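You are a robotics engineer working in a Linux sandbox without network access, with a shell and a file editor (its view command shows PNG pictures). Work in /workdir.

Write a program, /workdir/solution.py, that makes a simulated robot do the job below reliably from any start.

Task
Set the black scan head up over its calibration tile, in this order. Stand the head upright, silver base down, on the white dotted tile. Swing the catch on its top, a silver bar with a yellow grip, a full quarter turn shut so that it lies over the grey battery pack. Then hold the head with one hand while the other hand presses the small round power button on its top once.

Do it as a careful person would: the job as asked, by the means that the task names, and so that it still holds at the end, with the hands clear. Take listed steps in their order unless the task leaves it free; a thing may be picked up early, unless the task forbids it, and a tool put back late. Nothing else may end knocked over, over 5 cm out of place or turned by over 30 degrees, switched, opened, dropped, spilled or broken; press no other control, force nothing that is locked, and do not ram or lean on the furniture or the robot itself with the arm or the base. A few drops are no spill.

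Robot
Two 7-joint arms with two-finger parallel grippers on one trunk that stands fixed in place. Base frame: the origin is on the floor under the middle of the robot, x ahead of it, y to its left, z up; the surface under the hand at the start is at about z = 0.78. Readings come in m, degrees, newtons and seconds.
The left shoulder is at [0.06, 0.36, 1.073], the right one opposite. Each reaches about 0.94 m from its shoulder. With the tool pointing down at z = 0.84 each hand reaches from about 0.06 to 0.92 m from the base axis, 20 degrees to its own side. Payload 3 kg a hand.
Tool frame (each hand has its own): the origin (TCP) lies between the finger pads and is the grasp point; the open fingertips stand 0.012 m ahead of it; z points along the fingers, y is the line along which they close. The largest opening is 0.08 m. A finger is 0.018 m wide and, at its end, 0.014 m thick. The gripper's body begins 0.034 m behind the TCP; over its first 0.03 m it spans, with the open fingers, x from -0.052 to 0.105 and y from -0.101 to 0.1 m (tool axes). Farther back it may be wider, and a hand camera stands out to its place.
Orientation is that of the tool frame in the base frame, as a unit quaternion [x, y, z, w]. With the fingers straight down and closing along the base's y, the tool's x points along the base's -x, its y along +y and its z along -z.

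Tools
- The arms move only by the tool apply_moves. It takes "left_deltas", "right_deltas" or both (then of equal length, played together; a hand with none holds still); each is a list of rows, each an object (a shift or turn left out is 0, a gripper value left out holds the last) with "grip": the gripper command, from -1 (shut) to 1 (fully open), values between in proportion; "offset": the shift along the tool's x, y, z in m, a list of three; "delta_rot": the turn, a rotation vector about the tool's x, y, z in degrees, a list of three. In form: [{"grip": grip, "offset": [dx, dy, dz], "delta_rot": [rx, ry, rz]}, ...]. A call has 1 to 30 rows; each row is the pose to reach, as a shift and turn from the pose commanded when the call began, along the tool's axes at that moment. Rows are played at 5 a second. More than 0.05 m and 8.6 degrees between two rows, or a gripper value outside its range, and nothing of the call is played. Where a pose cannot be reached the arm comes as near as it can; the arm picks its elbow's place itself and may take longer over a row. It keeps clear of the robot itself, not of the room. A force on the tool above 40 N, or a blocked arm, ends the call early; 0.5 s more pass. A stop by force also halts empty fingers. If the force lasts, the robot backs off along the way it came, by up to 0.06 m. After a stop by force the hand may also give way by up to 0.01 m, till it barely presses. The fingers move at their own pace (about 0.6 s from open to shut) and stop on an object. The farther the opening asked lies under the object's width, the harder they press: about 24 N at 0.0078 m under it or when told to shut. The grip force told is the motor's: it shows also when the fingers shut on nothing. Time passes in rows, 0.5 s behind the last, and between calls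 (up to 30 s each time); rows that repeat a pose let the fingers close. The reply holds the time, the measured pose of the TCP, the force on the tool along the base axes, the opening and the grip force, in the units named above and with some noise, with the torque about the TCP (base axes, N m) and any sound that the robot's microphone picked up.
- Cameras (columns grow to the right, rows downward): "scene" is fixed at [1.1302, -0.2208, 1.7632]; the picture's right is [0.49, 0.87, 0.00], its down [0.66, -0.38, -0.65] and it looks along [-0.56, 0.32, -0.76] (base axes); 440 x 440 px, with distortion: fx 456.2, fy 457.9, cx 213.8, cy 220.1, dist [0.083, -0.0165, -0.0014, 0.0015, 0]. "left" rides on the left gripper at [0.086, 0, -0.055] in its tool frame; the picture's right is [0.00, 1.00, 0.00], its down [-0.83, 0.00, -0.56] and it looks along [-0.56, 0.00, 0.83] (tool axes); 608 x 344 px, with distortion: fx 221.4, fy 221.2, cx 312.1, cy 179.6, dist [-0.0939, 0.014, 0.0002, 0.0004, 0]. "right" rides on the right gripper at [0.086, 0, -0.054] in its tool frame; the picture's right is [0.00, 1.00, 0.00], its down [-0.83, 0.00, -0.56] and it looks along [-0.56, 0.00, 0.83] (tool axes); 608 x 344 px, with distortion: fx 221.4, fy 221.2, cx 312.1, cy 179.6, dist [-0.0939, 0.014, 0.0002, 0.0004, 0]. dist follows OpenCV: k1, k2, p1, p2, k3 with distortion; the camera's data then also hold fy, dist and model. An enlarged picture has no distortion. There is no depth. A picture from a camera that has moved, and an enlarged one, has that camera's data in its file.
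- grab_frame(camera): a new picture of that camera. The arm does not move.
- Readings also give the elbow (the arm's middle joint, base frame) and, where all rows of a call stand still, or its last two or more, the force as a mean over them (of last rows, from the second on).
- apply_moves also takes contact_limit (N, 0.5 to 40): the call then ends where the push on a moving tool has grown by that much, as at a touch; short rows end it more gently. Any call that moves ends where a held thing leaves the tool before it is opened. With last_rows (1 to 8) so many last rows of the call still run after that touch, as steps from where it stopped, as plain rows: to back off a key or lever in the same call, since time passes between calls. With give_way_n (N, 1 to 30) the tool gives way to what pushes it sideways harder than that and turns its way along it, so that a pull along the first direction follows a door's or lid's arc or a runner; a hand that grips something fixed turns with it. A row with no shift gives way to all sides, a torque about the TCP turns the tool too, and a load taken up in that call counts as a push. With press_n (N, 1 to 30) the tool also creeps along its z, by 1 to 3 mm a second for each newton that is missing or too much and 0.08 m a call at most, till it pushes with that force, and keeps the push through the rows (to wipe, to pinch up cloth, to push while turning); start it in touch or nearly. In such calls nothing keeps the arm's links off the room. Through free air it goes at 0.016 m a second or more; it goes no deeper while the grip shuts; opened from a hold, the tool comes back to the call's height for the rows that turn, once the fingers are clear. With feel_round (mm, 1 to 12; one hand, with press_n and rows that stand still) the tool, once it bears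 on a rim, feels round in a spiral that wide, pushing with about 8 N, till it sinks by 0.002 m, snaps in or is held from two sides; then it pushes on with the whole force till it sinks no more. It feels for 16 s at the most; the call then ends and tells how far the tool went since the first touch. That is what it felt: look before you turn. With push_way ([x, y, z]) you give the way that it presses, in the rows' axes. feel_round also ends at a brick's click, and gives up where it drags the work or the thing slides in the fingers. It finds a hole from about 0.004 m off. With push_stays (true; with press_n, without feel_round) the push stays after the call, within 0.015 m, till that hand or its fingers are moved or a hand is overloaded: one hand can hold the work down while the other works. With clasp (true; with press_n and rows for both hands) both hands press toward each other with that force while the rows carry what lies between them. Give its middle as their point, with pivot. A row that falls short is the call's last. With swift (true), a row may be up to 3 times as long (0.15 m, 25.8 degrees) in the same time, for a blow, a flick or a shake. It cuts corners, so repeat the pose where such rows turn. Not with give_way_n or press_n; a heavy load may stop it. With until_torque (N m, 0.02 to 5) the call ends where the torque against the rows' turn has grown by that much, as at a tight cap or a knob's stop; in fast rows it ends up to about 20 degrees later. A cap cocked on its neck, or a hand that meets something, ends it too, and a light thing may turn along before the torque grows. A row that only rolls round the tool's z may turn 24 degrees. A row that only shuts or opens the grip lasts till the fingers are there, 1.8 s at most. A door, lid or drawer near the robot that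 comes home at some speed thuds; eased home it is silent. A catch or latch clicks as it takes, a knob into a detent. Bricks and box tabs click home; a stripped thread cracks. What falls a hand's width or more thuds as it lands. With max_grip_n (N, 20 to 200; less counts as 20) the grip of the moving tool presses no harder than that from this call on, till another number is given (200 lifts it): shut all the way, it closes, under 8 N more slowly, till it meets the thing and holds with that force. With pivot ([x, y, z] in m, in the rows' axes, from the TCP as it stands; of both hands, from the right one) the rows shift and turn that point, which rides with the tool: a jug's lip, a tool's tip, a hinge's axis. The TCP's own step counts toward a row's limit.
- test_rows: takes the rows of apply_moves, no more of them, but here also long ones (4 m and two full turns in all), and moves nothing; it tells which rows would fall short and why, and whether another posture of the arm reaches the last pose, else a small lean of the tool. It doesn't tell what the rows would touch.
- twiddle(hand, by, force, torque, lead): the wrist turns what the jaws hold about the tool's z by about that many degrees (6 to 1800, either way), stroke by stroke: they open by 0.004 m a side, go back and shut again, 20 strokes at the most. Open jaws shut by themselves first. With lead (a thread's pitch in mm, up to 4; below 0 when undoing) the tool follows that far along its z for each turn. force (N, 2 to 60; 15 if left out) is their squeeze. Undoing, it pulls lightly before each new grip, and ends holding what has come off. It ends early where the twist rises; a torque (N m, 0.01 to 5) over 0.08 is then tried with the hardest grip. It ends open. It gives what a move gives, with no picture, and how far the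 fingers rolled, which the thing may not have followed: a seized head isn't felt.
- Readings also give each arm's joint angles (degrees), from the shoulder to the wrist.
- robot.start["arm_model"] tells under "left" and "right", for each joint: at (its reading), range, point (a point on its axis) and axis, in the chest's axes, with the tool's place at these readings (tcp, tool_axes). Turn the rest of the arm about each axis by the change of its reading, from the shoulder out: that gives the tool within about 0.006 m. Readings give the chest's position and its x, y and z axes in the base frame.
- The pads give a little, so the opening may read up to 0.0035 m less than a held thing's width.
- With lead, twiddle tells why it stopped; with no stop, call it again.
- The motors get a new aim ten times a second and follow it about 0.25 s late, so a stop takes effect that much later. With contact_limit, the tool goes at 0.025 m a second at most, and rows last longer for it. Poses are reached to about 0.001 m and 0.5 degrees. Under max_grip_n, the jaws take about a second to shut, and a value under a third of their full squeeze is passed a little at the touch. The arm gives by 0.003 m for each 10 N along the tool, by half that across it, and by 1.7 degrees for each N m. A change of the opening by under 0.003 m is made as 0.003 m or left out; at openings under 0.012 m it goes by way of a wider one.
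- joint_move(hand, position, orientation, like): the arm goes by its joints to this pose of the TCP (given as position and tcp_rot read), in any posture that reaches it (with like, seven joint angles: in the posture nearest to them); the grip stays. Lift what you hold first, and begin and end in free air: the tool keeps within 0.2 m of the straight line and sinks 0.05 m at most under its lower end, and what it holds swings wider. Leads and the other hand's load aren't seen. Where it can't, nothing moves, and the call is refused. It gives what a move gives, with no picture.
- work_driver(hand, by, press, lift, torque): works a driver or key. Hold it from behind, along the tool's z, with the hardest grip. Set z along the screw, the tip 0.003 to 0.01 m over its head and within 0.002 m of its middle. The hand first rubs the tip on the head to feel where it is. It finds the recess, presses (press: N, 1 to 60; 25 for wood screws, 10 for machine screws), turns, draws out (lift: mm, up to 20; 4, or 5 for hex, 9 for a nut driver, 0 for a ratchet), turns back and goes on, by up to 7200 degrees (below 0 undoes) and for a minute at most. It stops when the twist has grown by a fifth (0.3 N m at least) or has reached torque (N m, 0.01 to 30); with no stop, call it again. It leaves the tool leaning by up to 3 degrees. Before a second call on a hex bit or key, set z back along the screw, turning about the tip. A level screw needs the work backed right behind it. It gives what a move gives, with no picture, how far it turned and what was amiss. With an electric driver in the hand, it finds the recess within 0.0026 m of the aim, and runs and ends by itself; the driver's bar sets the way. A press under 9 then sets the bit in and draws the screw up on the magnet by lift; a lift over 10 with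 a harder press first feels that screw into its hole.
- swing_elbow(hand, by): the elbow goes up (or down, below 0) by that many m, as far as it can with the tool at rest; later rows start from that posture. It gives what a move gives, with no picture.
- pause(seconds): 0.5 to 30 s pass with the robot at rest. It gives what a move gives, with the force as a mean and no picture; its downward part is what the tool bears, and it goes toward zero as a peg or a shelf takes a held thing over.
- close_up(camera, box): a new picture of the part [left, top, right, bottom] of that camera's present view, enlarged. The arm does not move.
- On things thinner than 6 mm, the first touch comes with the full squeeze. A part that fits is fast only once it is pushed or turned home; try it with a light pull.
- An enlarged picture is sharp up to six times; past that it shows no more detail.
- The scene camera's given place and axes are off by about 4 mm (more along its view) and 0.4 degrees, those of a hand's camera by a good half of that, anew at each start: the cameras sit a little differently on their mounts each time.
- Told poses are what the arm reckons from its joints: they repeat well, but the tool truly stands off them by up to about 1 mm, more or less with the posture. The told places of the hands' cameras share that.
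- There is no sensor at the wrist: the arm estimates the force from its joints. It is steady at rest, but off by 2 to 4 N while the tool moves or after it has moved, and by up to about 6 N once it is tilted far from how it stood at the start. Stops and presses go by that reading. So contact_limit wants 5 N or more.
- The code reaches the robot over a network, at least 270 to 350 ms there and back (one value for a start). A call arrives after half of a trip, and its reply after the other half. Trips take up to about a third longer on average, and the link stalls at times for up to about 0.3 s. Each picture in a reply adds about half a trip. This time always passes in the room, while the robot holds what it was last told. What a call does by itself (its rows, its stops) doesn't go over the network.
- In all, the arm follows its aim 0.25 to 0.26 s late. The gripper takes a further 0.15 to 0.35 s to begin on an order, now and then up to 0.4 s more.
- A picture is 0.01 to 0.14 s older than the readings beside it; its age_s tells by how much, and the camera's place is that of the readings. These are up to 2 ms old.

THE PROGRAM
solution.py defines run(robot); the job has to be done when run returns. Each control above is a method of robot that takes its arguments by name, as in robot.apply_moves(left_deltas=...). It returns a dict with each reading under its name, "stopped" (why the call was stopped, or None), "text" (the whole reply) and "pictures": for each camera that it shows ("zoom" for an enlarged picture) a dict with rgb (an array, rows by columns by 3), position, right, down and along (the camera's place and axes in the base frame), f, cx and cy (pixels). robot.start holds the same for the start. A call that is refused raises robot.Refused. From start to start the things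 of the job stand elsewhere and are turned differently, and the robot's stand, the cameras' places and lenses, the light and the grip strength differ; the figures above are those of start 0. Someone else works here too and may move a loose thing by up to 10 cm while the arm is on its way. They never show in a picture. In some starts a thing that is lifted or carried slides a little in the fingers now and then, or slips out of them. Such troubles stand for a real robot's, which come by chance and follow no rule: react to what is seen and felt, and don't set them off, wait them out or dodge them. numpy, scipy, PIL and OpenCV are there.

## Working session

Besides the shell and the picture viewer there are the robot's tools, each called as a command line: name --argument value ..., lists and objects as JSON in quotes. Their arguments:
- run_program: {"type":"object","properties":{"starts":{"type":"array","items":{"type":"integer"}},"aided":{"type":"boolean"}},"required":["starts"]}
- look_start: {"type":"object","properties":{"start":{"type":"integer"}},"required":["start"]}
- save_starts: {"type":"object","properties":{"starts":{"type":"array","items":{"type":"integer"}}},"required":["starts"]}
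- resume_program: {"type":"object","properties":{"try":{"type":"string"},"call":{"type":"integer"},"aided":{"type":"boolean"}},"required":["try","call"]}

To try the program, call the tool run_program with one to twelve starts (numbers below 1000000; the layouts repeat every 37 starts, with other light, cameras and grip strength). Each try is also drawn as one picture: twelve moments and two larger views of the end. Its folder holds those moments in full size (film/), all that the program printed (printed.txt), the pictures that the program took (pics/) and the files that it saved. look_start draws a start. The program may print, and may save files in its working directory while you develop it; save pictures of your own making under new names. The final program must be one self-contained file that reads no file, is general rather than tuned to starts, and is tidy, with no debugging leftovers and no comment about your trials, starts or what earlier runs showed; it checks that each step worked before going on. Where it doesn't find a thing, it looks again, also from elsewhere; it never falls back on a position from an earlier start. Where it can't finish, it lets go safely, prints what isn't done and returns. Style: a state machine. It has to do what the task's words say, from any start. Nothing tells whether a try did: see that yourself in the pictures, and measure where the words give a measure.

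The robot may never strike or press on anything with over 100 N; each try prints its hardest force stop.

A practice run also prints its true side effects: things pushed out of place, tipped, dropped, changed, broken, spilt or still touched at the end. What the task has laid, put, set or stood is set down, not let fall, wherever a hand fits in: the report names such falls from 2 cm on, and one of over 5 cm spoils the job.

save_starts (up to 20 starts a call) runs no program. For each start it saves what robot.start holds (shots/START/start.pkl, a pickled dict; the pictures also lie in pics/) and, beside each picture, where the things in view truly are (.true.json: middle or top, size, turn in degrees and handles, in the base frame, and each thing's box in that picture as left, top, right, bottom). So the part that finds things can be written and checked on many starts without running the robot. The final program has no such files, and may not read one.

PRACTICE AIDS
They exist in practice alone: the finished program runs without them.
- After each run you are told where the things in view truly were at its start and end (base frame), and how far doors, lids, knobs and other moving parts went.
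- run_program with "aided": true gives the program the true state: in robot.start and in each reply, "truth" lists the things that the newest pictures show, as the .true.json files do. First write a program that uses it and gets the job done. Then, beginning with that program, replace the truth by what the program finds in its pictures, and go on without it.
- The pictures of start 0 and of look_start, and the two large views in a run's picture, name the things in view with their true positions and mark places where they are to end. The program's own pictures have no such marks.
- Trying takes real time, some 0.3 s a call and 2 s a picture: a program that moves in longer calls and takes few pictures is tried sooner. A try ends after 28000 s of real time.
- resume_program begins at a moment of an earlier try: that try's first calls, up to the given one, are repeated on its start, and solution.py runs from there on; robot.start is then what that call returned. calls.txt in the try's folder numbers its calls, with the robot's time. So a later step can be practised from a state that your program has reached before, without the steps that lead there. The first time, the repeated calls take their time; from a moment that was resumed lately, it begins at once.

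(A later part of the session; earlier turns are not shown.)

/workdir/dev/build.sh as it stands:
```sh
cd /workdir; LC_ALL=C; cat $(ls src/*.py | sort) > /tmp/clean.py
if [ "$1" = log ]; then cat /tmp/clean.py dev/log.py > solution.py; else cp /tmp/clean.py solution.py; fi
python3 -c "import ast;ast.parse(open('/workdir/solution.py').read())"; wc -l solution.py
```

View /workdir/dev/v.png

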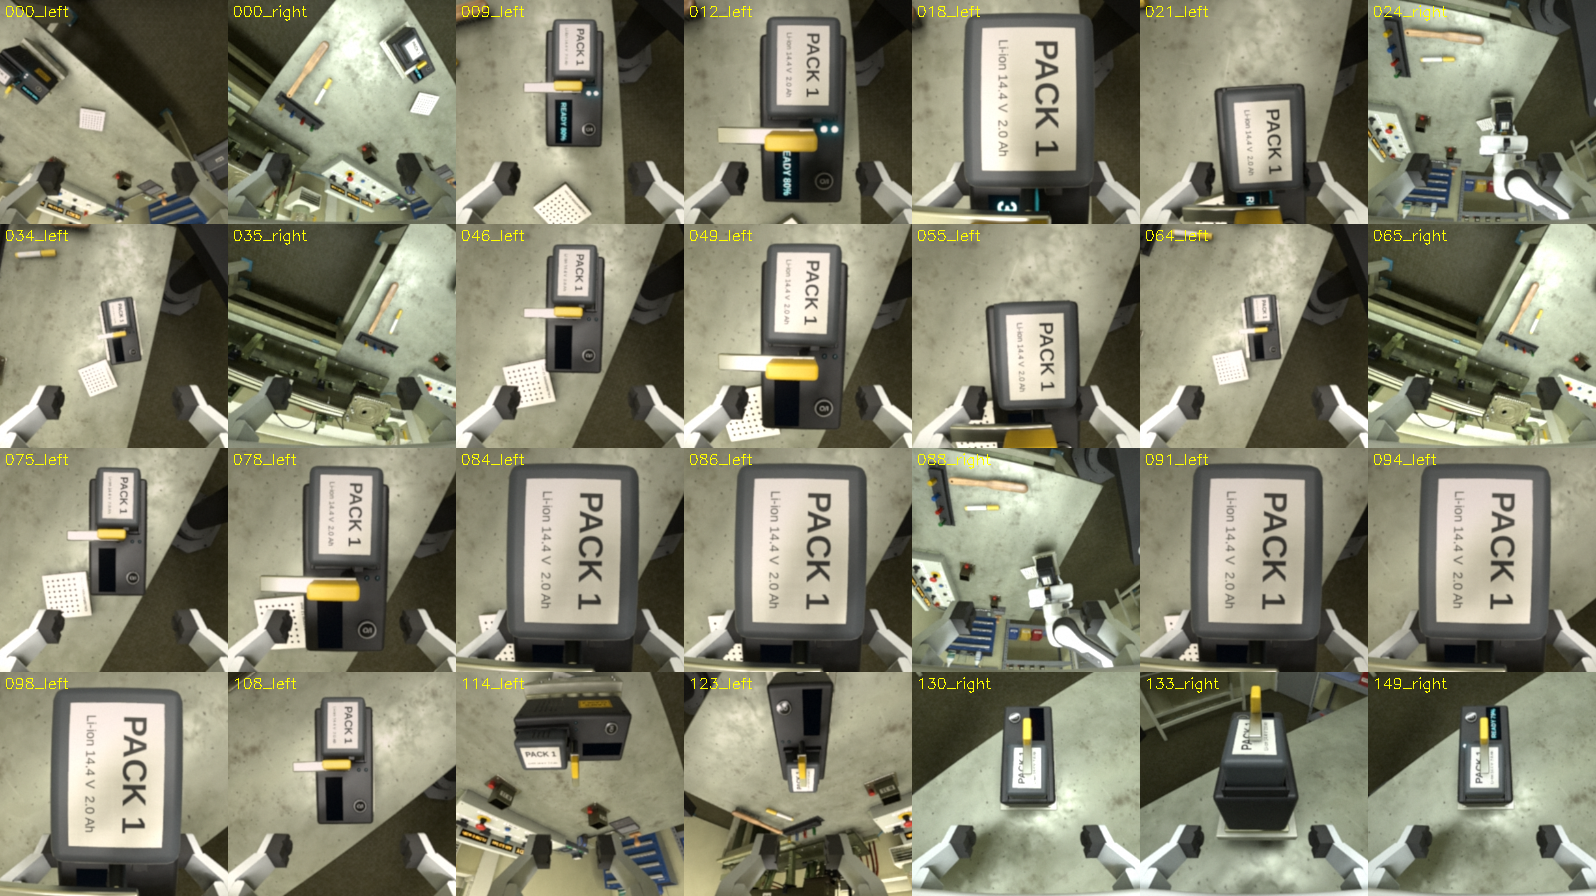

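```bash
cd /workdir; sed -n 12,36p runs/061_start342/calls.txt | tr '\n' ';'; cat > solution.py <<'E'
import numpy as np
def run(robot):
    r=robot.start
    print(r['text'])
    for c in ('left','scene'): robot.grab_frame(camera=c)
E
```

```text
12 18.7 s apply_moves;13 20.4 s apply_moves;14 22.0 s apply_moves;15 22.4 s grab_frame;16 26.3 s apply_moves;17 26.6 s grab_frame;18 27.2 s close_up;19 27.8 s close_up;20 28.5 s grab_frame;21 29.1 s close_up;22 32.0 s joint_move;23 34.2 s apply_moves;24 36.3 s apply_moves;25 39.9 s apply_moves;26 41.2 s apply_moves;27 42.9 s apply_moves;28 43.2 s grab_frame;29 43.9 s grab_frame;30 44.4 s grab_frame;31 45.2 s close_up;32 46.2 s close_up;33 47.0 s close_up;34 48.6 s close_up;35 52.1 s joint_move;36 53.7 s joint_move;
```

resume_program --try "061_start342" --call 30

```text
start 342: the program ran to its end; ended at 46 s after 2 calls; force stops 0; side effects: none; picture: runs/062_start342/film.png
truly, at the start (base frame, m): black scan head middle [0.506, -0.021, 0.868], turned 40.0 degrees; calibration tile middle [0.728, 0.129, 0.788], turned -101.0 degrees; pack catch lever middle [0.515, -0.03, 0.964], turned to 90.0 degrees (shut 0.0, open 90.0); scan head power button middle [0.531, 0.024, 0.923], slid to -0.0 (shut 0.0, open 0.002); battery pack middle [0.476, -0.046, 0.939], turned 40.0 degrees
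truly, at the end (base frame, m): black scan head middle [0.58, 0.042, 0.868], turned 66.0 degrees; calibration tile middle [0.728, 0.129, 0.788], turned -101.0 degrees; pack catch lever middle [0.592, 0.038, 0.964], turned to 89.8 degrees (shut 0.0, open 90.0); scan head power button middle [0.583, 0.094, 0.923], slid to -0.0 (shut 0.0, open 0.002); battery pack middle [0.565, 0.007, 0.94], turned 65.0 degrees
truly, parts that move: pack catch lever turns from 0 (shut) to 90 (open) degrees: 90 at the start, 86.6 to 90 on the way, 89.8 at the end; scan head power button slides from 0 (shut) to 2 (open) mm: -0 at the start, -0 to -0 on the way, -0 at the end
taken
```

```bash
cd /workdir; cat > solution.py <<'E'
import numpy as np
def run(robot):
    r=robot.start
    print({k:r[k] for k in r if k.startswith('left_') and 'joint' not in k and 'elbow' not in k}, [l for l in r['text'].splitlines() if 'heard' in l or 'stopped' in l])
    for c in ('left','right'): 
        q=robot.grab_frame(camera=c)
    for t in q['truth']:
        if t['name'] in('black scan head','battery pack'): print(t)
E
```

```text
(no output)
```

resume_program --try "061_start342" --call 22 --aided true

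```text
start 342: the program ran to its end; ended at 33 s after 2 calls; force stops 0; side effects: scan head is still touched; pack catch is still touched; picture: runs/063_start342/film.png
truly, at the start (base frame, m): black scan head middle [0.506, -0.021, 0.868], turned 40.0 degrees; calibration tile middle [0.728, 0.129, 0.788], turned -101.0 degrees; pack catch lever middle [0.515, -0.03, 0.964], turned to 90.0 degrees (shut 0.0, open 90.0); scan head power button middle [0.531, 0.024, 0.923], slid to -0.0 (shut 0.0, open 0.002); battery pack middle [0.476, -0.046, 0.939], turned 40.0 degrees
truly, at the end (base frame, m): black scan head middle [0.578, 0.039, 0.869], turned 62.0 degrees; calibration tile middle [0.728, 0.129, 0.788], turned -101.0 degrees; pack catch lever middle [0.588, 0.034, 0.965], turned to 86.4 degrees (shut 0.0, open 90.0); scan head power button middle [0.584, 0.091, 0.923], slid to -0.0 (shut 0.0, open 0.002); battery pack middle [0.559, 0.006, 0.939], turned 62.0 degrees; marker pen middle [0.672, -0.318, 0.789], turned 147.0 degrees; wire brush middle [0.576, -0.371, 0.8], turned 139.0 degrees
truly, parts that move: pack catch lever turns from 0 (shut) to 90 (open) degrees: 90 at the start, 86.4 to 90 on the way, 86.4 at the end; scan head power button slides from 0 (shut) to 2 (open) mm: -0 at the start, -0 to -0 on the way, -0 at the end
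{'left_position': [0.5773, 0.0278, 0.9471], 'left_tcp_rot': [-0.46, 0.851, -0.117, -0.225], 'left_ft_force': [1.1, 2.4, 4.1], 'left_wrist_torque': [0.22, 0.7, 0.09], 'left_opening': 0.0626, 'left_grip_force': 25.6} []
{'name': 'black scan head', 'centre': [0.578, 0.039, 0.869], 'size': [0.163, 0.108, 0.177], 'yaw': 62.0, 'tilt': 1, 'foot_top_z': [0.779, 0.959]}
{'name': 'battery pack', 'centre': [0.559, 0.006, 0.939], 'size': [0.065, 0.046, 0.034], 'yaw': 62.0, 'tilt': 1, 'foot_top_z': [0.922, 0.957]}
```

resume_program --try "061_start342" --call 23 --aided true

```text
start 342: the program ran to its end; ended at 35 s after 2 calls; force stops 0; side effects: none; picture: runs/064_start342/film.png
truly, at the start (base frame, m): black scan head middle [0.506, -0.021, 0.868], turned 40.0 degrees; calibration tile middle [0.728, 0.129, 0.788], turned -101.0 degrees; pack catch lever middle [0.515, -0.03, 0.964], turned to 90.0 degrees (shut 0.0, open 90.0); scan head power button middle [0.531, 0.024, 0.923], slid to -0.0 (shut 0.0, open 0.002); battery pack middle [0.476, -0.046, 0.939], turned 40.0 degrees
truly, at the end (base frame, m): black scan head middle [0.58, 0.042, 0.868], turned 66.0 degrees; calibration tile middle [0.728, 0.129, 0.788], turned -101.0 degrees; pack catch lever middle [0.592, 0.038, 0.964], turned to 89.8 degrees (shut 0.0, open 90.0); scan head power button middle [0.583, 0.094, 0.923], slid to -0.0 (shut 0.0, open 0.002); battery pack middle [0.565, 0.007, 0.94], turned 65.0 degrees; marker pen middle [0.672, -0.318, 0.789], turned 147.0 degrees; wire brush middle [0.576, -0.371, 0.8], turned 139.0 degrees
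truly, parts that move: pack catch lever turns from 0 (shut) to 90 (open) degrees: 90 at the start, 86.6 to 90 on the way, 89.8 at the end; scan head power button slides from 0 (shut) to 2 (open) mm: -0 at the start, -0 to -0 on the way, -0 at the end
{'left_position': [0.5779, 0.0289, 0.9501], 'left_tcp_rot': [-0.462, 0.849, -0.109, -0.231], 'left_ft_force': [-1.0, 1.0, 0.3], 'left_mean force': [-0.73, 0.8, -0.16], 'left_wrist_torque': [-0.05, -0.01, -0.03], 'left_opening': 0.0801, 'left_grip_force': 0.1} []
{'name': 'black scan head', 'centre': [0.58, 0.042, 0.868], 'size': [0.163, 0.108, 0.177], 'yaw': 66.0, 'tilt': 0, 'foot_top_z': [0.78, 0.957]}
{'name': 'battery pack', 'centre': [0.565, 0.007, 0.94], 'size': [0.065, 0.046, 0.034], 'yaw': 65.0, 'tilt': 3, 'foot_top_z': [0.922, 0.959]}
```

resume_program --try "061_start342" --call 24 --aided true

```text
start 342: the program ran to its end; ended at 38 s after 2 calls; force stops 0; side effects: none; picture: runs/065_start342/film.png
truly, at the start (base frame, m): black scan head middle [0.506, -0.021, 0.868], turned 40.0 degrees; calibration tile middle [0.728, 0.129, 0.788], turned -101.0 degrees; pack catch lever middle [0.515, -0.03, 0.964], turned to 90.0 degrees (shut 0.0, open 90.0); scan head power button middle [0.531, 0.024, 0.923], slid to -0.0 (shut 0.0, open 0.002); battery pack middle [0.476, -0.046, 0.939], turned 40.0 degrees
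truly, at the end (base frame, m): black scan head middle [0.58, 0.042, 0.868], turned 66.0 degrees; calibration tile middle [0.728, 0.129, 0.788], turned -101.0 degrees; pack catch lever middle [0.592, 0.038, 0.964], turned to 89.8 degrees (shut 0.0, open 90.0); scan head power button middle [0.583, 0.094, 0.923], slid to -0.0 (shut 0.0, open 0.002); battery pack middle [0.565, 0.007, 0.94], turned 65.0 degrees; marker pen middle [0.672, -0.318, 0.789], turned 147.0 degrees; wire brush middle [0.576, -0.371, 0.8], turned 139.0 degrees
truly, parts that move: pack catch lever turns from 0 (shut) to 90 (open) degrees: 90 at the start, 86.6 to 90 on the way, 89.8 at the end; scan head power button slides from 0 (shut) to 2 (open) mm: -0 at the start, -0 to -0 on the way, -0 at the end
{'left_position': [0.5985, 0.0469, 0.9396], 'left_tcp_rot': [-0.458, 0.852, -0.12, -0.222], 'left_ft_force': [0.0, 1.6, -0.2], 'left_wrist_torque': [-0.31, 0.0, 0.08], 'left_opening': 0.0801, 'left_grip_force': 0.0} []
{'name': 'black scan head', 'centre': [0.58, 0.042, 0.868], 'size': [0.163, 0.108, 0.177], 'yaw': 66.0, 'tilt': 0, 'foot_top_z': [0.78, 0.957]}
{'name': 'battery pack', 'centre': [0.565, 0.007, 0.94], 'size': [0.065, 0.046, 0.034], 'yaw': 65.0, 'tilt': 3, 'foot_top_z': [0.922, 0.959]}
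```

```bash
cd /workdir; sh dev/build.sh; md5sum solution.py
```

```text
1759 solution.py
90ab94423c12c2a6ba2ccfaf6f0119a9  solution.py
```

run_program --starts '[345,346,347,348,349,350,351,352,353,354,355,356]'

```text
start 345: the program ran to its end; ended at 187 s after 104 calls; force stops 0; side effects: none; picture: runs/066_start345/film.png
truly, at the start (base frame, m): black scan head middle [0.502, 0.016, 0.868], turned 150.0 degrees; calibration tile middle [0.823, 0.168, 0.788], turned -165.0 degrees; pack catch lever middle [0.506, 0.027, 0.964], turned to 90.0 degrees (shut 0.0, open 90.0); scan head power button middle [0.45, 0.023, 0.923], slid to -0.0 (shut 0.0, open 0.002); battery pack middle [0.535, -0.003, 0.939], turned 150.0 degrees
truly, at the end (base frame, m): black scan head middle [0.821, 0.167, 0.884], turned -94.0 degrees; calibration tile middle [0.821, 0.168, 0.788], turned 176.0 degrees; pack catch lever middle [0.822, 0.178, 0.98], turned to 0.0 degrees (shut 0.0, open 90.0); scan head power button middle [0.837, 0.118, 0.939], slid to -0.0 (shut 0.0, open 0.002); battery pack middle [0.823, 0.205, 0.955], turned -94.0 degrees
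truly, parts that move: pack catch lever turns from 0 (shut) to 90 (open) degrees: 90 at the start, -0 to 90 on the way, 0 at the end; scan head power button slides from 0 (shut) to 2 (open) mm: -0 at the start, -0 to -0 on the way, -0 at the end
Done: the head stands on the tile
Done: the catch is shut
Done: the power button was pressed
Done: the tile is in its place

start 346: the program ran to its end; ended at 159 s after 87 calls; force stops 0; side effects: none; picture: runs/066_start346/film.png
truly, at the start (base frame, m): black scan head middle [0.479, -0.008, 0.868], turned -49.0 degrees; calibration tile middle [0.68, 0.235, 0.788], turned -53.0 degrees; pack catch lever middle [0.471, -0.017, 0.964], turned to 90.0 degrees (shut 0.0, open 90.0); scan head power button middle [0.525, -0.032, 0.923], slid to -0.0 (shut 0.0, open 0.002); near clamp arm middle [0.976, -0.498, 1.13], turned to -0.3 degrees (shut 0.0, open 55.0); large no-go gauge pin middle [0.758, -0.381, 0.817], turned 155.0 degrees; medium go gauge pin middle [0.72, -0.418, 0.817], turned 175.0 degrees; large go gauge pin middle [0.795, -0.343, 0.817], turned 135.0 degrees
truly, at the end (base frame, m): black scan head middle [0.682, 0.232, 0.884], turned -97.0 degrees; calibration tile middle [0.68, 0.235, 0.788], turned -53.0 degrees; pack catch lever middle [0.683, 0.243, 0.98], turned to 0.0 degrees (shut 0.0, open 90.0); scan head power button middle [0.694, 0.181, 0.939], slid to -0.0 (shut 0.0, open 0.002); battery pack middle [0.686, 0.269, 0.955], turned -97.0 degrees
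truly, parts that move: pack catch lever turns from 0 (shut) to 90 (open) degrees: 90 at the start, -0 to 90 on the way, 0 at the end; scan head power button slides from 0 (shut) to 2 (open) mm: -0 at the start, -0 to 1.5 on the way, -0 at the end; near clamp arm turns from 0 (shut) to 55 (open) degrees: -0.3 at the start, -0.3 to -0.3 on the way, -0.3 at the end
Done: the head stands on the tile
Done: the catch is shut
Done: the power button was pressed
Done: the tile is in its place

start 347: the program ran to its end; ended at 179 s after 100 calls; force stops 0; side effects: none; picture: runs/066_start347/film.png
truly, at the start (base frame, m): black scan head middle [0.744, -0.19, 0.868], turned -72.0 degrees; calibration tile middle [0.783, -0.005, 0.788], turned -50.0 degrees; pack catch lever middle [0.733, -0.196, 0.964], turned to 90.0 degrees (shut 0.0, open 90.0); scan head power button middle [0.777, -0.231, 0.923], slid to -0.0 (shut 0.0, open 0.002)
truly, at the end (base frame, m): black scan head middle [0.752, -0.002, 0.884], turned -81.0 degrees; calibration tile middle [0.753, -0.002, 0.788], turned -50.0 degrees; pack catch lever middle [0.75, 0.008, 0.98], turned to 0.0 degrees (shut 0.0, open 90.0); scan head power button middle [0.779, -0.047, 0.939], slid to -0.0 (shut 0.0, open 0.002); battery pack middle [0.746, 0.035, 0.955], turned -81.0 degrees
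truly, parts that move: pack catch lever turns from 0 (shut) to 90 (open) degrees: 90 at the start, 0 to 90 on the way, 0 at the end; scan head power button slides from 0 (shut) to 2 (open) mm: -0 at the start, -0 to 1.5 on the way, -0 at the end; emergency stop button slides from 0 (shut) to 8 (open) mm: 0 at the start, 0 to 0 on the way, 0 at the end; reset button slides from 0 (shut) to 4 (open) mm: -0 at the start, -0 to -0 on the way, -0 at the end; near clamp arm turns from 0 (shut) to 55 (open) degrees: -0.3 at the start, -0.3 to -0.3 on the way, -0.3 at the end
Done: the head stands on the tile
Done: the catch is shut
Done: the power button was pressed
Done: the tile is in its place

start 348: the program ran to its end; ended at 198 s after 111 calls; force stops 0; side effects: none; picture: runs/066_start348/film.png
truly, at the start (base frame, m): black scan head middle [0.737, -0.121, 0.868], turned 115.0 degrees; calibration tile middle [0.807, 0.059, 0.788], turned 82.0 degrees; pack catch lever middle [0.748, -0.114, 0.964], turned to 90.0 degrees (shut 0.0, open 90.0); scan head power button middle [0.699, -0.084, 0.923], slid to -0.0 (shut 0.0, open 0.002)
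truly, at the end (base frame, m): black scan head middle [0.774, 0.06, 0.884], turned 98.0 degrees; calibration tile middle [0.775, 0.057, 0.788], turned 82.0 degrees; pack catch lever middle [0.776, 0.049, 0.98], turned to 0.0 degrees (shut 0.0, open 90.0); scan head power button middle [0.749, 0.105, 0.939], slid to -0.0 (shut 0.0, open 0.002); battery pack middle [0.779, 0.022, 0.955], turned 98.0 degrees; marker pen middle [0.707, -0.283, 0.789], turned 147.0 degrees
truly, parts that move: pack catch lever turns from 0 (shut) to 90 (open) degrees: 90 at the start, -0 to 90 on the way, 0 at the end; scan head power button slides from 0 (shut) to 2 (open) mm: -0 at the start, -0 to 1.5 on the way, -0 at the end; emergency stop button slides from 0 (shut) to 8 (open) mm: 0 at the start, 0 to 0 on the way, 0 at the end
Done: the head stands on the tile
Done: the catch is shut
Done: the power button was pressed
Done: the tile is in its place

start 349: the program ran to its end; ended at 202 s after 108 calls; force stops 0; side effects: none; picture: runs/066_start349/film.png
truly, at the start (base frame, m): black scan head middle [0.461, -0.078, 0.868], turned 65.0 degrees; calibration tile middle [0.881, 0.273, 0.788], turned -37.0 degrees; pack catch lever middle [0.473, -0.082, 0.964], turned to 90.0 degrees (shut 0.0, open 90.0); scan head power button middle [0.464, -0.026, 0.923], slid to -0.0 (shut 0.0, open 0.002); battery pack middle [0.445, -0.113, 0.939], turned 65.0 degrees
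truly, at the end (base frame, m): black scan head middle [0.874, 0.28, 0.884], turned -54.0 degrees; calibration tile middle [0.876, 0.279, 0.788], turned -55.0 degrees; pack catch lever middle [0.868, 0.288, 0.98], turned to 0.0 degrees (shut 0.0, open 90.0); scan head power button middle [0.918, 0.252, 0.939], slid to -0.0 (shut 0.0, open 0.002); battery pack middle [0.852, 0.31, 0.955], turned -54.0 degrees
truly, parts that move: pack catch lever turns from 0 (shut) to 90 (open) degrees: 90 at the start, -0 to 90 on the way, 0 at the end; scan head power button slides from 0 (shut) to 2 (open) mm: -0 at the start, -0 to 1.4 on the way, -0 at the end
Done: the head stands on the tile
Done: the catch is shut
Done: the power button was pressed
Done: the tile is in its place

start 350: the program ran to its end; ended at 154 s after 84 calls; force stops 0; side effects: none; picture: runs/066_start350/film.png
truly, at the start (base frame, m): black scan head middle [0.485, 0.089, 0.868], turned 21.0 degrees; calibration tile middle [0.795, 0.037, 0.788], turned 25.0 degrees; pack catch lever middle [0.491, 0.077, 0.964], turned to 90.0 degrees (shut 0.0, open 90.0); scan head power button middle [0.524, 0.124, 0.923], slid to -0.0 (shut 0.0, open 0.002); battery pack middle [0.45, 0.075, 0.939], turned 21.0 degrees
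truly, at the end (base frame, m): black scan head middle [0.77, 0.051, 0.884], turned 85.0 degrees; calibration tile middle [0.769, 0.049, 0.788], turned 25.0 degrees; pack catch lever middle [0.77, 0.04, 0.98], turned to 0.0 degrees (shut 0.0, open 90.0); scan head power button middle [0.755, 0.101, 0.939], slid to -0.0 (shut 0.0, open 0.002); battery pack middle [0.767, 0.013, 0.955], turned 85.0 degrees; marker pen middle [0.636, -0.283, 0.789], turned 147.0 degrees
truly, parts that move: pack catch lever turns from 0 (shut) to 90 (open) degrees: 90 at the start, -0 to 90 on the way, 0 at the end; scan head power button slides from 0 (shut) to 2 (open) mm: -0 at the start, -0 to 1.5 on the way, -0 at the end; emergency stop button slides from 0 (shut) to 8 (open) mm: 0 at the start, 0 to 0 on the way, 0 at the end
Done: the head stands on the tile
Done: the catch is shut
Done: the power button was pressed
Done: the tile is in its place

start 351: the program ran to its end; ended at 163 s after 87 calls; force stops 0; side effects: none; picture: runs/066_start351/film.png
truly, at the start (base frame, m): black scan head middle [0.529, -0.209, 0.868], turned -111.0 degrees; calibration tile middle [0.74, 0.193, 0.788], turned -153.0 degrees; pack catch lever middle [0.517, -0.206, 0.964], turned to 90.0 degrees (shut 0.0, open 90.0); scan head power button middle [0.53, -0.261, 0.923], slid to -0.0 (shut 0.0, open 0.002); battery pack middle [0.543, -0.173, 0.939], turned -111.0 degrees
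truly, at the end (base frame, m): black scan head middle [0.72, 0.176, 0.884], turned -93.0 degrees; calibration tile middle [0.719, 0.177, 0.788], turned -154.0 degrees; pack catch lever middle [0.721, 0.187, 0.98], turned to -0.0 degrees (shut 0.0, open 90.0); scan head power button middle [0.736, 0.126, 0.939], slid to -0.0 (shut 0.0, open 0.002); battery pack middle [0.722, 0.214, 0.955], turned -93.0 degrees; red thread cap middle [0.73, 0.359, 0.796], turned -83.0 degrees; welded bracket middle [0.725, 0.4, 0.815], turned -83.0 degrees
truly, parts that move: pack catch lever turns from 0 (shut) to 90 (open) degrees: 90 at the start, 0 to 90 on the way, -0 at the end; scan head power button slides from 0 (shut) to 2 (open) mm: -0 at the start, -0 to 1.5 on the way, -0 at the end; reset button slides from 0 (shut) to 4 (open) mm: -0 at the start, -0 to -0 on the way, -0 at the end; emergency stop button slides from 0 (shut) to 8 (open) mm: 0 at the start, 0 to 0 on the way, 0 at the end; hatch down button slides from 0 (shut) to 4 (open) mm: -0 at the start, -0 to -0 on the way, -0 at the end; hatch up button slides from 0 (shut) to 4 (open) mm: -0 at the start, -0 to -0 on the way, -0 at the end; air supply valve turns from 0 (shut) to 90 (open) degrees: 90 at the start, 90 to 90 on the way, 90 at the end; near clamp lever turns from 0 (shut) to 90 (open) degrees: 0 at the start, 0 to 0 on the way, 0 at the end
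Done: the head stands on the tile
Done: the catch is shut
Done: the power button was pressed
Done: the tile is in its place

start 352: the program ran to its end; ended at 117 s after 66 calls; force stops 0; side effects: none; picture: runs/066_start352/film.png
truly, at the start (base frame, m): black scan head middle [0.525, -0.025, 0.868], turned 19.0 degrees; calibration tile middle [0.728, 0.064, 0.788], turned -122.0 degrees; pack catch lever middle [0.53, -0.036, 0.964], turned to 90.0 degrees (shut 0.0, open 90.0); scan head power button middle [0.564, 0.01, 0.923], slid to -0.0 (shut 0.0, open 0.002); battery pack middle [0.489, -0.037, 0.939], turned 19.0 degrees
truly, at the end (base frame, m): black scan head middle [0.729, 0.065, 0.884], turned 89.0 degrees; calibration tile middle [0.728, 0.064, 0.788], turned -122.0 degrees; pack catch lever middle [0.729, 0.054, 0.98], turned to 0.0 degrees (shut 0.0, open 90.0); scan head power button middle [0.711, 0.113, 0.939], slid to -0.0 (shut 0.0, open 0.002); battery pack middle [0.729, 0.027, 0.955], turned 89.0 degrees; marker pen middle [0.707, -0.283, 0.789], turned 147.0 degrees; wire brush middle [0.612, -0.336, 0.8], turned 139.0 degrees
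truly, parts that move: pack catch lever turns from 0 (shut) to 90 (open) degrees: 90 at the start, -0 to 90 on the way, 0 at the end; scan head power button slides from 0 (shut) to 2 (open) mm: -0 at the start, -0 to 1.4 on the way, -0 at the end
Done: the head stands on the tile
Done: the catch is shut
Done: the power button was pressed
Done: the tile is in its place

start 353: the program ran to its end; ended at 261 s after 139 calls; force stops 1, the hardest at 40 N; side effects: none; picture: runs/066_start353/film.png
truly, at the start (base frame, m): black scan head middle [0.628, -0.065, 0.868], turned 31.0 degrees; calibration tile middle [0.931, -0.084, 0.788], turned -77.0 degrees; pack catch lever middle [0.635, -0.075, 0.964], turned to 90.0 degrees (shut 0.0, open 90.0); scan head power button middle [0.66, -0.024, 0.923], slid to -0.0 (shut 0.0, open 0.002); battery pack middle [0.595, -0.085, 0.939], turned 31.0 degrees
truly, at the end (base frame, m): black scan head middle [0.934, -0.079, 0.884], turned 104.0 degrees; calibration tile middle [0.931, -0.084, 0.788], turned -78.0 degrees; pack catch lever middle [0.937, -0.089, 0.98], turned to 0.0 degrees (shut 0.0, open 90.0); scan head power button middle [0.904, -0.036, 0.939], slid to -0.0 (shut 0.0, open 0.002); battery pack middle [0.943, -0.116, 0.955], turned 103.0 degrees; marker pen middle [0.707, -0.354, 0.789], turned 147.0 degrees; wire brush middle [0.612, -0.407, 0.8], turned 139.0 degrees
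truly, parts that move: pack catch lever turns from 0 (shut) to 90 (open) degrees: 90 at the start, -0 to 90 on the way, 0 at the end; scan head power button slides from 0 (shut) to 2 (open) mm: -0 at the start, -0 to 1.5 on the way, -0 at the end; emergency stop button slides from 0 (shut) to 8 (open) mm: 0 at the start, 0 to 0 on the way, 0 at the end
carry_head: the head stands elsewhere than it was thought to
Done: the head stands on the tile
Done: the catch is shut
Done: the power button was pressed
Done: the tile is in its place

start 354: the program ran to its end; ended at 223 s after 118 calls; force stops 0; side effects: none; picture: runs/066_start354/film.png
truly, at the start (base frame, m): black scan head middle [0.529, -0.017, 0.868], turned -59.0 degrees; calibration tile middle [0.883, 0.013, 0.788], turned -64.0 degrees; pack catch lever middle [0.519, -0.024, 0.964], turned to 90.0 degrees (shut 0.0, open 90.0); scan head power button middle [0.57, -0.049, 0.923], slid to -0.0 (shut 0.0, open 0.002); battery pack middle [0.509, 0.016, 0.939], turned -59.0 degrees
truly, at the end (base frame, m): black scan head middle [0.887, 0.012, 0.884], turned -80.0 degrees; calibration tile middle [0.885, 0.013, 0.788], turned -81.0 degrees; pack catch lever middle [0.885, 0.023, 0.98], turned to 0.0 degrees (shut 0.0, open 90.0); scan head power button middle [0.915, -0.032, 0.939], slid to -0.0 (shut 0.0, open 0.002); battery pack middle [0.88, 0.049, 0.955], turned -80.0 degrees
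truly, parts that move: pack catch lever turns from 0 (shut) to 90 (open) degrees: 90 at the start, -0 to 90 on the way, 0 at the end; scan head power button slides from 0 (shut) to 2 (open) mm: -0 at the start, -0 to 1.5 on the way, -0 at the end; emergency stop button slides from 0 (shut) to 8 (open) mm: 0 at the start, 0 to 0 on the way, 0 at the end; reset button slides from 0 (shut) to 4 (open) mm: -0 at the start, -0 to -0 on the way, -0 at the end
Done: the head stands on the tile
Done: the catch is shut
Done: the power button was pressed
Done: the tile is in its place

start 355: the program ran to its end; ended at 207 s after 106 calls; force stops 1, the hardest at 40 N; side effects: none; picture: runs/066_start355/film.png
truly, at the start (base frame, m): black scan head middle [0.906, -0.09, 0.868], turned -51.0 degrees; calibration tile middle [0.655, 0.066, 0.788], turned 6.0 degrees; pack catch lever middle [0.898, -0.099, 0.964], turned to 90.0 degrees (shut 0.0, open 90.0); scan head power button middle [0.952, -0.116, 0.923], slid to -0.0 (shut 0.0, open 0.002)
truly, at the end (base frame, m): black scan head middle [0.654, 0.066, 0.884], turned -98.0 degrees; calibration tile middle [0.655, 0.066, 0.788], turned 6.0 degrees; pack catch lever middle [0.656, 0.077, 0.98], turned to 0.0 degrees (shut 0.0, open 90.0); scan head power button middle [0.667, 0.015, 0.939], slid to -0.0 (shut 0.0, open 0.002); battery pack middle [0.66, 0.104, 0.955], turned -98.0 degrees
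truly, parts that move: pack catch lever turns from 0 (shut) to 90 (open) degrees: 90 at the start, -0 to 90 on the way, 0 at the end; scan head power button slides from 0 (shut) to 2 (open) mm: -0 at the start, -0 to 1.5 on the way, -0 at the end; emergency stop button slides from 0 (shut) to 8 (open) mm: 0 at the start, 0 to 0 on the way, 0 at the end; reset button slides from 0 (shut) to 4 (open) mm: -0 at the start, -0 to -0 on the way, -0 at the end; far clamp lever turns from 0 (shut) to 90 (open) degrees: 0 at the start, 0 to 0 on the way, 0 at the end
carry_head: the right hand was stopped: stopped in row 5 (right hand): the force on the tool passed its limit at 40 N (the readings are from after the stop); the commanded pose is now the measured one
Done: the head stands on the tile
Done: the catch is shut
Done: the power button was pressed
Done: the tile is in its place

start 356: the program ran to its end; ended at 321 s after 173 calls; force stops 0; side effects: none; picture: runs/066_start356/film.png
truly, at the start (base frame, m): black scan head middle [0.634, -0.022, 0.868], turned -7.0 degrees; calibration tile middle [0.865, -0.002, 0.788], turned 130.0 degrees; pack catch lever middle [0.634, -0.035, 0.964], turned to 90.0 degrees (shut 0.0, open 90.0); scan head power button middle [0.685, -0.01, 0.923], slid to -0.0 (shut 0.0, open 0.002); battery pack middle [0.597, -0.017, 0.939], turned -7.0 degrees
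truly, at the end (base frame, m): black scan head middle [0.846, -0.096, 0.884], turned -61.0 degrees; calibration tile middle [0.846, -0.091, 0.788], turned 120.0 degrees; pack catch lever middle [0.84, -0.086, 0.98], turned to 0.0 degrees (shut 0.0, open 90.0); scan head power button middle [0.886, -0.129, 0.939], slid to -0.0 (shut 0.0, open 0.002); battery pack middle [0.827, -0.063, 0.955], turned -61.0 degrees; marker pen middle [0.636, -0.354, 0.789], turned 147.0 degrees; wire brush middle [0.541, -0.407, 0.8], turned 139.0 degrees; large go gauge pin middle [0.795, -0.414, 0.817], turned 135.0 degrees; large no-go gauge pin middle [0.758, -0.451, 0.817], turned 155.0 degrees
truly, parts that move: pack catch lever turns from 0 (shut) to 90 (open) degrees: 90 at the start, -0 to 90 on the way, 0 at the end; scan head power button slides from 0 (shut) to 2 (open) mm: -0 at the start, -0 to 1.5 on the way, -0 at the end; emergency stop button slides from 0 (shut) to 8 (open) mm: 0 at the start, 0 to 0 on the way, 0 at the end; reset button slides from 0 (shut) to 4 (open) mm: -0 at the start, -0 to -0 on the way, -0 at the end; hatch down button slides from 0 (shut) to 4 (open) mm: -0 at the start, -0 to -0 on the way, -0 at the end; far clamp lever turns from 0 (shut) to 90 (open) degrees: 0 at the start, 0 to 0 on the way, 0 at the end; near clamp lever turns from 0 (shut) to 90 (open) degrees: 0 at the start, 0 to 0 on the way, 0 at the end; near clamp arm turns from 0 (shut) to 55 (open) degrees: -0.3 at the start, -0.3 to -0.3 on the way, -0.3 at the end
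drag_tile: the fingers did not meet the tile
carry_head: the head stands elsewhere than it was thought to
Done: the head stands on the tile
Done: the catch is shut
Done: the power button was pressed
Done: the tile is in its place
```

```bash
cd /workdir; cat > dev/sheet2.py <<'E'
import glob,cv2,numpy as np,re,sys
d=sys.argv[1]; a,b=int(sys.argv[2]),int(sys.argv[3])
fs=[f for f in sorted(glob.glob('/workdir/runs/%s/pics/*.png'%d)) if a<=int(f.split('/')[-1][:3])<=b and (len(sys.argv)>4 or re.search(r'_(left|right)',f))]
ims=[]
for f in fs:
    im=cv2.resize(cv2.imread(f),(400,226)); cv2.putText(im,f.split('/')[-1][:-4],(4,16),0,.5,(0,255,255),1); ims.append(im)
while len(ims)%4: ims.append(ims[0]*0)
cv2.imwrite('/workdir/dev/v.png',np.vstack([np.hstack(ims[i:i+4]) for i in range(0,len(ims),4)]))
E
ls runs/066_start345/pics | grep png | tr '\n' ' '; python3 dev/sheet2.py 066_start345 60 200; sed -n '58,104p' runs/066_start345/calls.txt | tr '\n' ';'
```

```text
000_left.png 000_right.png 000_scene.png 001_zoom.png 002_zoom.png 003_zoom.png 010_left.png 011_zoom.png 013_left.png 024_left.png 025_zoom.png 032_left.png 034_left.png 041_left.png 044_left.png 045_right.png 046_zoom.png 047_zoom.png 048_zoom.png 049_scene.png 050_zoom.png 051_left.png 055_left.png 060_left.png 067_left.png 073_left.png 082_left.png 089_left.png 091_left.png 108_left.png 119_left.png 120_right.png 121_scene.png 122_zoom.png 123_zoom.png 124_zoom.png 125_zoom.png 126_zoom.png 127_zoom.png 128_zoom.png 58 100.0 s apply_moves;59 100.3 s grab_frame;60 102.3 s apply_moves;61 104.4 s apply_moves;62 106.0 s apply_moves;63 111.6 s apply_moves;64 113.2 s apply_moves;65 115.1 s apply_moves;66 115.4 s grab_frame;67 118.8 s apply_moves;68 124.1 s joint_move;69 124.4 s test_rows;70 126.1 s apply_moves;71 126.4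 s grab_frame;72 128.6 s apply_moves;73 128.9 s grab_frame;74 130.5 s apply_moves;75 133.1 s apply_moves;76 134.7 s apply_moves;77 137.3 s joint_move;78 137.6 s test_rows;79 139.4 s apply_moves;80 141.2 s apply_moves;81 145.2 s apply_moves;82 148.2 s apply_moves;83 150.1 s apply_moves;84 152.8 s joint_move;85 154.2 s apply_moves;86 156.8 s apply_moves;87 157.1 s grab_frame;88 159.3 s apply_moves;89 165.3 s joint_move;90 165.7 s test_rows;91 169.5 s apply_moves;92 171.6 s apply_moves;93 175.8 s apply_moves;94 180.3 s apply_moves;95 180.6 s grab_frame;96 181.1 s grab_frame;97 181.6 s grab_frame;98 182.4 s close_up;99 183.0 s close_up;100 183.9 s close_up;101 184.5 s close_up;102 185.4 s close_up;103 186.0 s close_up;104 186.8 s close_up;
```

View /workdir/dev/v.png

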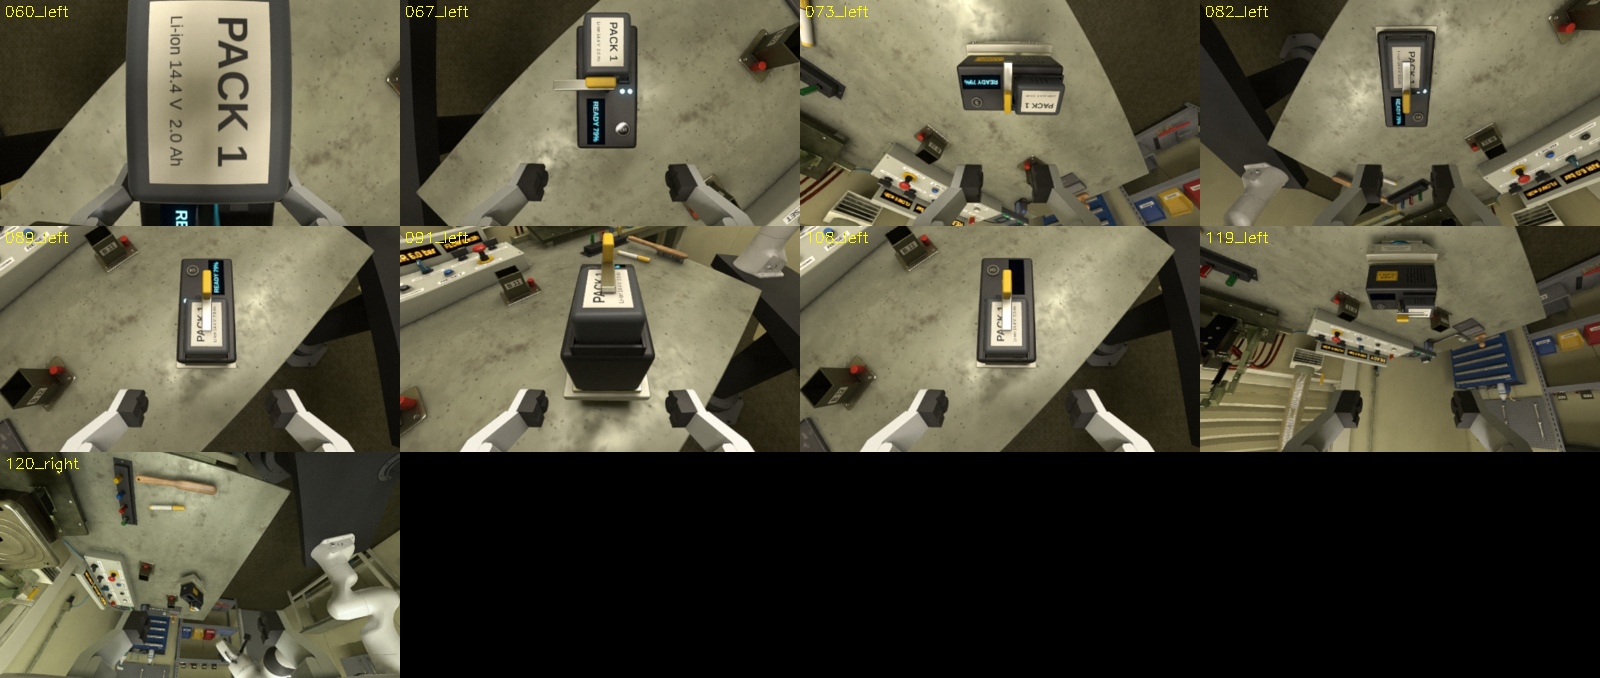

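```bash
cd /workdir; cat > solution.py <<'E'
import numpy as np
def run(robot):
    r=robot.start
    print(r['text'])
    for c in ('left','right'): 
        q=robot.grab_frame(camera=c)
        for t in q['truth']:
            if t['name'] in('black scan head','scan head power button'): print(t)
E
```

```text
(no output)
```

resume_program --try "066_start345" --call 81 --aided true

```text
start 345: the program ran to its end; ended at 146 s after 2 calls; force stops 0; side effects: calibration tile was pushed out of place; scan head is still touched; scan button is still touched; picture: runs/067_start345/film.png
truly, at the start (base frame, m): black scan head middle [0.502, 0.016, 0.868], turned 150.0 degrees; calibration tile middle [0.823, 0.168, 0.788], turned -165.0 degrees; pack catch lever middle [0.506, 0.027, 0.964], turned to 90.0 degrees (shut 0.0, open 90.0); scan head power button middle [0.45, 0.023, 0.923], slid to -0.0 (shut 0.0, open 0.002); battery pack middle [0.535, -0.003, 0.939], turned 150.0 degrees
truly, at the end (base frame, m): black scan head middle [0.737, 0.176, 0.884], turned -90.0 degrees; calibration tile middle [0.737, 0.177, 0.788], turned 180.0 degrees; pack catch lever middle [0.737, 0.187, 0.98], turned to 0.0 degrees (shut 0.0, open 90.0); scan head power button middle [0.756, 0.128, 0.937], slid to 0.0015 (shut 0.0, open 0.002); battery pack middle [0.737, 0.214, 0.955], turned -90.0 degrees; red thread cap middle [0.965, -0.089, 0.796], turned -141.0 degrees; welded bracket middle [0.997, -0.064, 0.815], turned -141.0 degrees; red thread cap middle [1.088, 0.268, 0.796], turned -128.0 degrees; welded bracket middle [1.114, 0.301, 0.815], turned -128.0 degrees
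truly, parts that move: pack catch lever turns from 0 (shut) to 90 (open) degrees: 90 at the start, -0 to 90 on the way, 0 at the end; scan head power button slides from 0 (shut) to 2 (open) mm: -0 at the start, -0 to 1.5 on the way, 1.5 at the end
clock: 145.2
left_position: [0.7366, 0.2434, 0.9198]
left_tcp_rot: [0.581, -0.578, 0.407, 0.404]
left_ft_force: [-0.8, -0.5, 1.6]
left_wrist_torque: [0.23, -0.05, 0.19]
left_opening: 0.0741
left_grip_force: 41.0
left_joint angles: [-25.9, 46.2, 26.9, 91.3, 56.0, 68.4, 52.4]
left_elbow: [0.3269, 0.448, 1.239]
right_position: [0.7544, 0.1233, 0.9527]
right_tcp_rot: [-0.453, 0.783, 0.214, 0.368]
right_ft_force: [-2.7, 0.0, 6.9]
right_wrist_torque: [0.41, -0.33, 0.07]
right_opening: 0.0
right_grip_force: 32.2
right_joint angles: [18.5, 50.9, 23.9, 78.4, 37.6, 11.4, -67.7]
right_elbow: [0.3269, -0.2361, 1.2138]
right joints allow a turn about the tool's z of: [200.0, -200.0]
chest position: [-0.0002, -0.0002, 1.0733]
chest axes: [[1.0, 0.0, 0.0002], [0.0, 1.0, 0.0], [-0.0002, 0.0, 1.0]]
heard: click
{'name': 'black scan head', 'centre': [0.737, 0.176, 0.884], 'size': [0.163, 0.108, 0.177], 'yaw': -90.0, 'tilt': 0, 'foot_top_z': [0.796, 0.973]}
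{'name': 'scan head power button', 'centre': [0.756, 0.128, 0.937], 'handles': [[0.756, 0.128, 0.939]], 'moves': 'slides', 'axis': [0.0, 0.0, -1.0], 'now': 0.0015, 'shut_open': [0.0, 0.002]}
{'name': 'black scan head', 'centre': [0.737, 0.176, 0.884], 'size': [0.163, 0.108, 0.177], 'yaw': -90.0, 'tilt': 0, 'foot_top_z': [0.796, 0.973]}
{'name': 'scan head power button', 'centre': [0.756, 0.128, 0.937], 'handles': [[0.756, 0.128, 0.939]], 'moves': 'slides', 'axis': [0.0, 0.0, -1.0], 'now': 0.0015, 'shut_open': [0.0, 0.002]}
```

```bash
cd /workdir; sh dev/build.sh; python3 dev/sheet2.py 066_start355 0 75; sed -n '1,60p' runs/066_start355/calls.txt | sed 's/apply_moves/am/' | tr '\n' ';'; ls runs/066_start355/pics | grep png | tr '\n' ' '
```

```text
1759 solution.py
1 0.5 s close_up;2 1.4 s close_up;3 2.1 s close_up;4 17.0 s joint_move;5 22.7 s joint_move;6 23.0 s test_rows;7 25.1 s am;8 25.4 s grab_frame;9 27.7 s am;10 28.0 s grab_frame;11 29.5 s am;12 32.1 s am;13 33.7 s am;14 40.5 s am;15 42.0 s am;16 44.2 s am;17 44.5 s grab_frame;18 46.8 s am;19 52.2 s joint_move;20 56.4 s joint_move;21 56.8 s test_rows;22 58.4 s am;23 58.7 s grab_frame;24 60.9 s am;25 61.2 s grab_frame;26 62.8 s am;27 65.4 s am;28 67.1 s am;29 68.7 s am;30 69.0 s grab_frame;31 71.9 s am;32 74.2 s joint_move;33 75.8 s am;34 78.0 s am;35 81.5 s am;36 82.5 s am;37 84.1 s am;38 84.4 s grab_frame;39 85.0 s grab_frame;40 85.4 s grab_frame;41 86.2 s close_up;42 87.2 s close_up;43 88.0 s close_up;44 91.8 s joint_move;45 93.2 s joint_move;46 93.6 s test_rows;47 95.2 s am;48 95.5 s grab_frame;49 97.5 s am;50 97.8 s grab_frame;51 99.3 s am;52 102.0 s am;53 103.6 s am;54 105.8 s am;55 106.1 s grab_frame;56 108.2 s am;57 108.6 s grab_frame;58 109.4 s grab_frame;59 109.9 s close_up;60 110.6 s grab_frame;000_left.png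 000_right.png 000_scene.png 001_zoom.png 002_zoom.png 003_zoom.png 010_left.png 012_left.png 022_left.png 031_right.png 033_right.png 039_right.png 050_left.png 051_right.png 052_scene.png 053_zoom.png 054_zoom.png 055_zoom.png 061_right.png 064_right.png 070_right.png 072_right.png 073_left.png 075_zoom.png 076_right.png 079_right.png 083_right.png 090_right.png 097_left.png 106_left.png 112_left.png 114_left.png 131_left.png 
```

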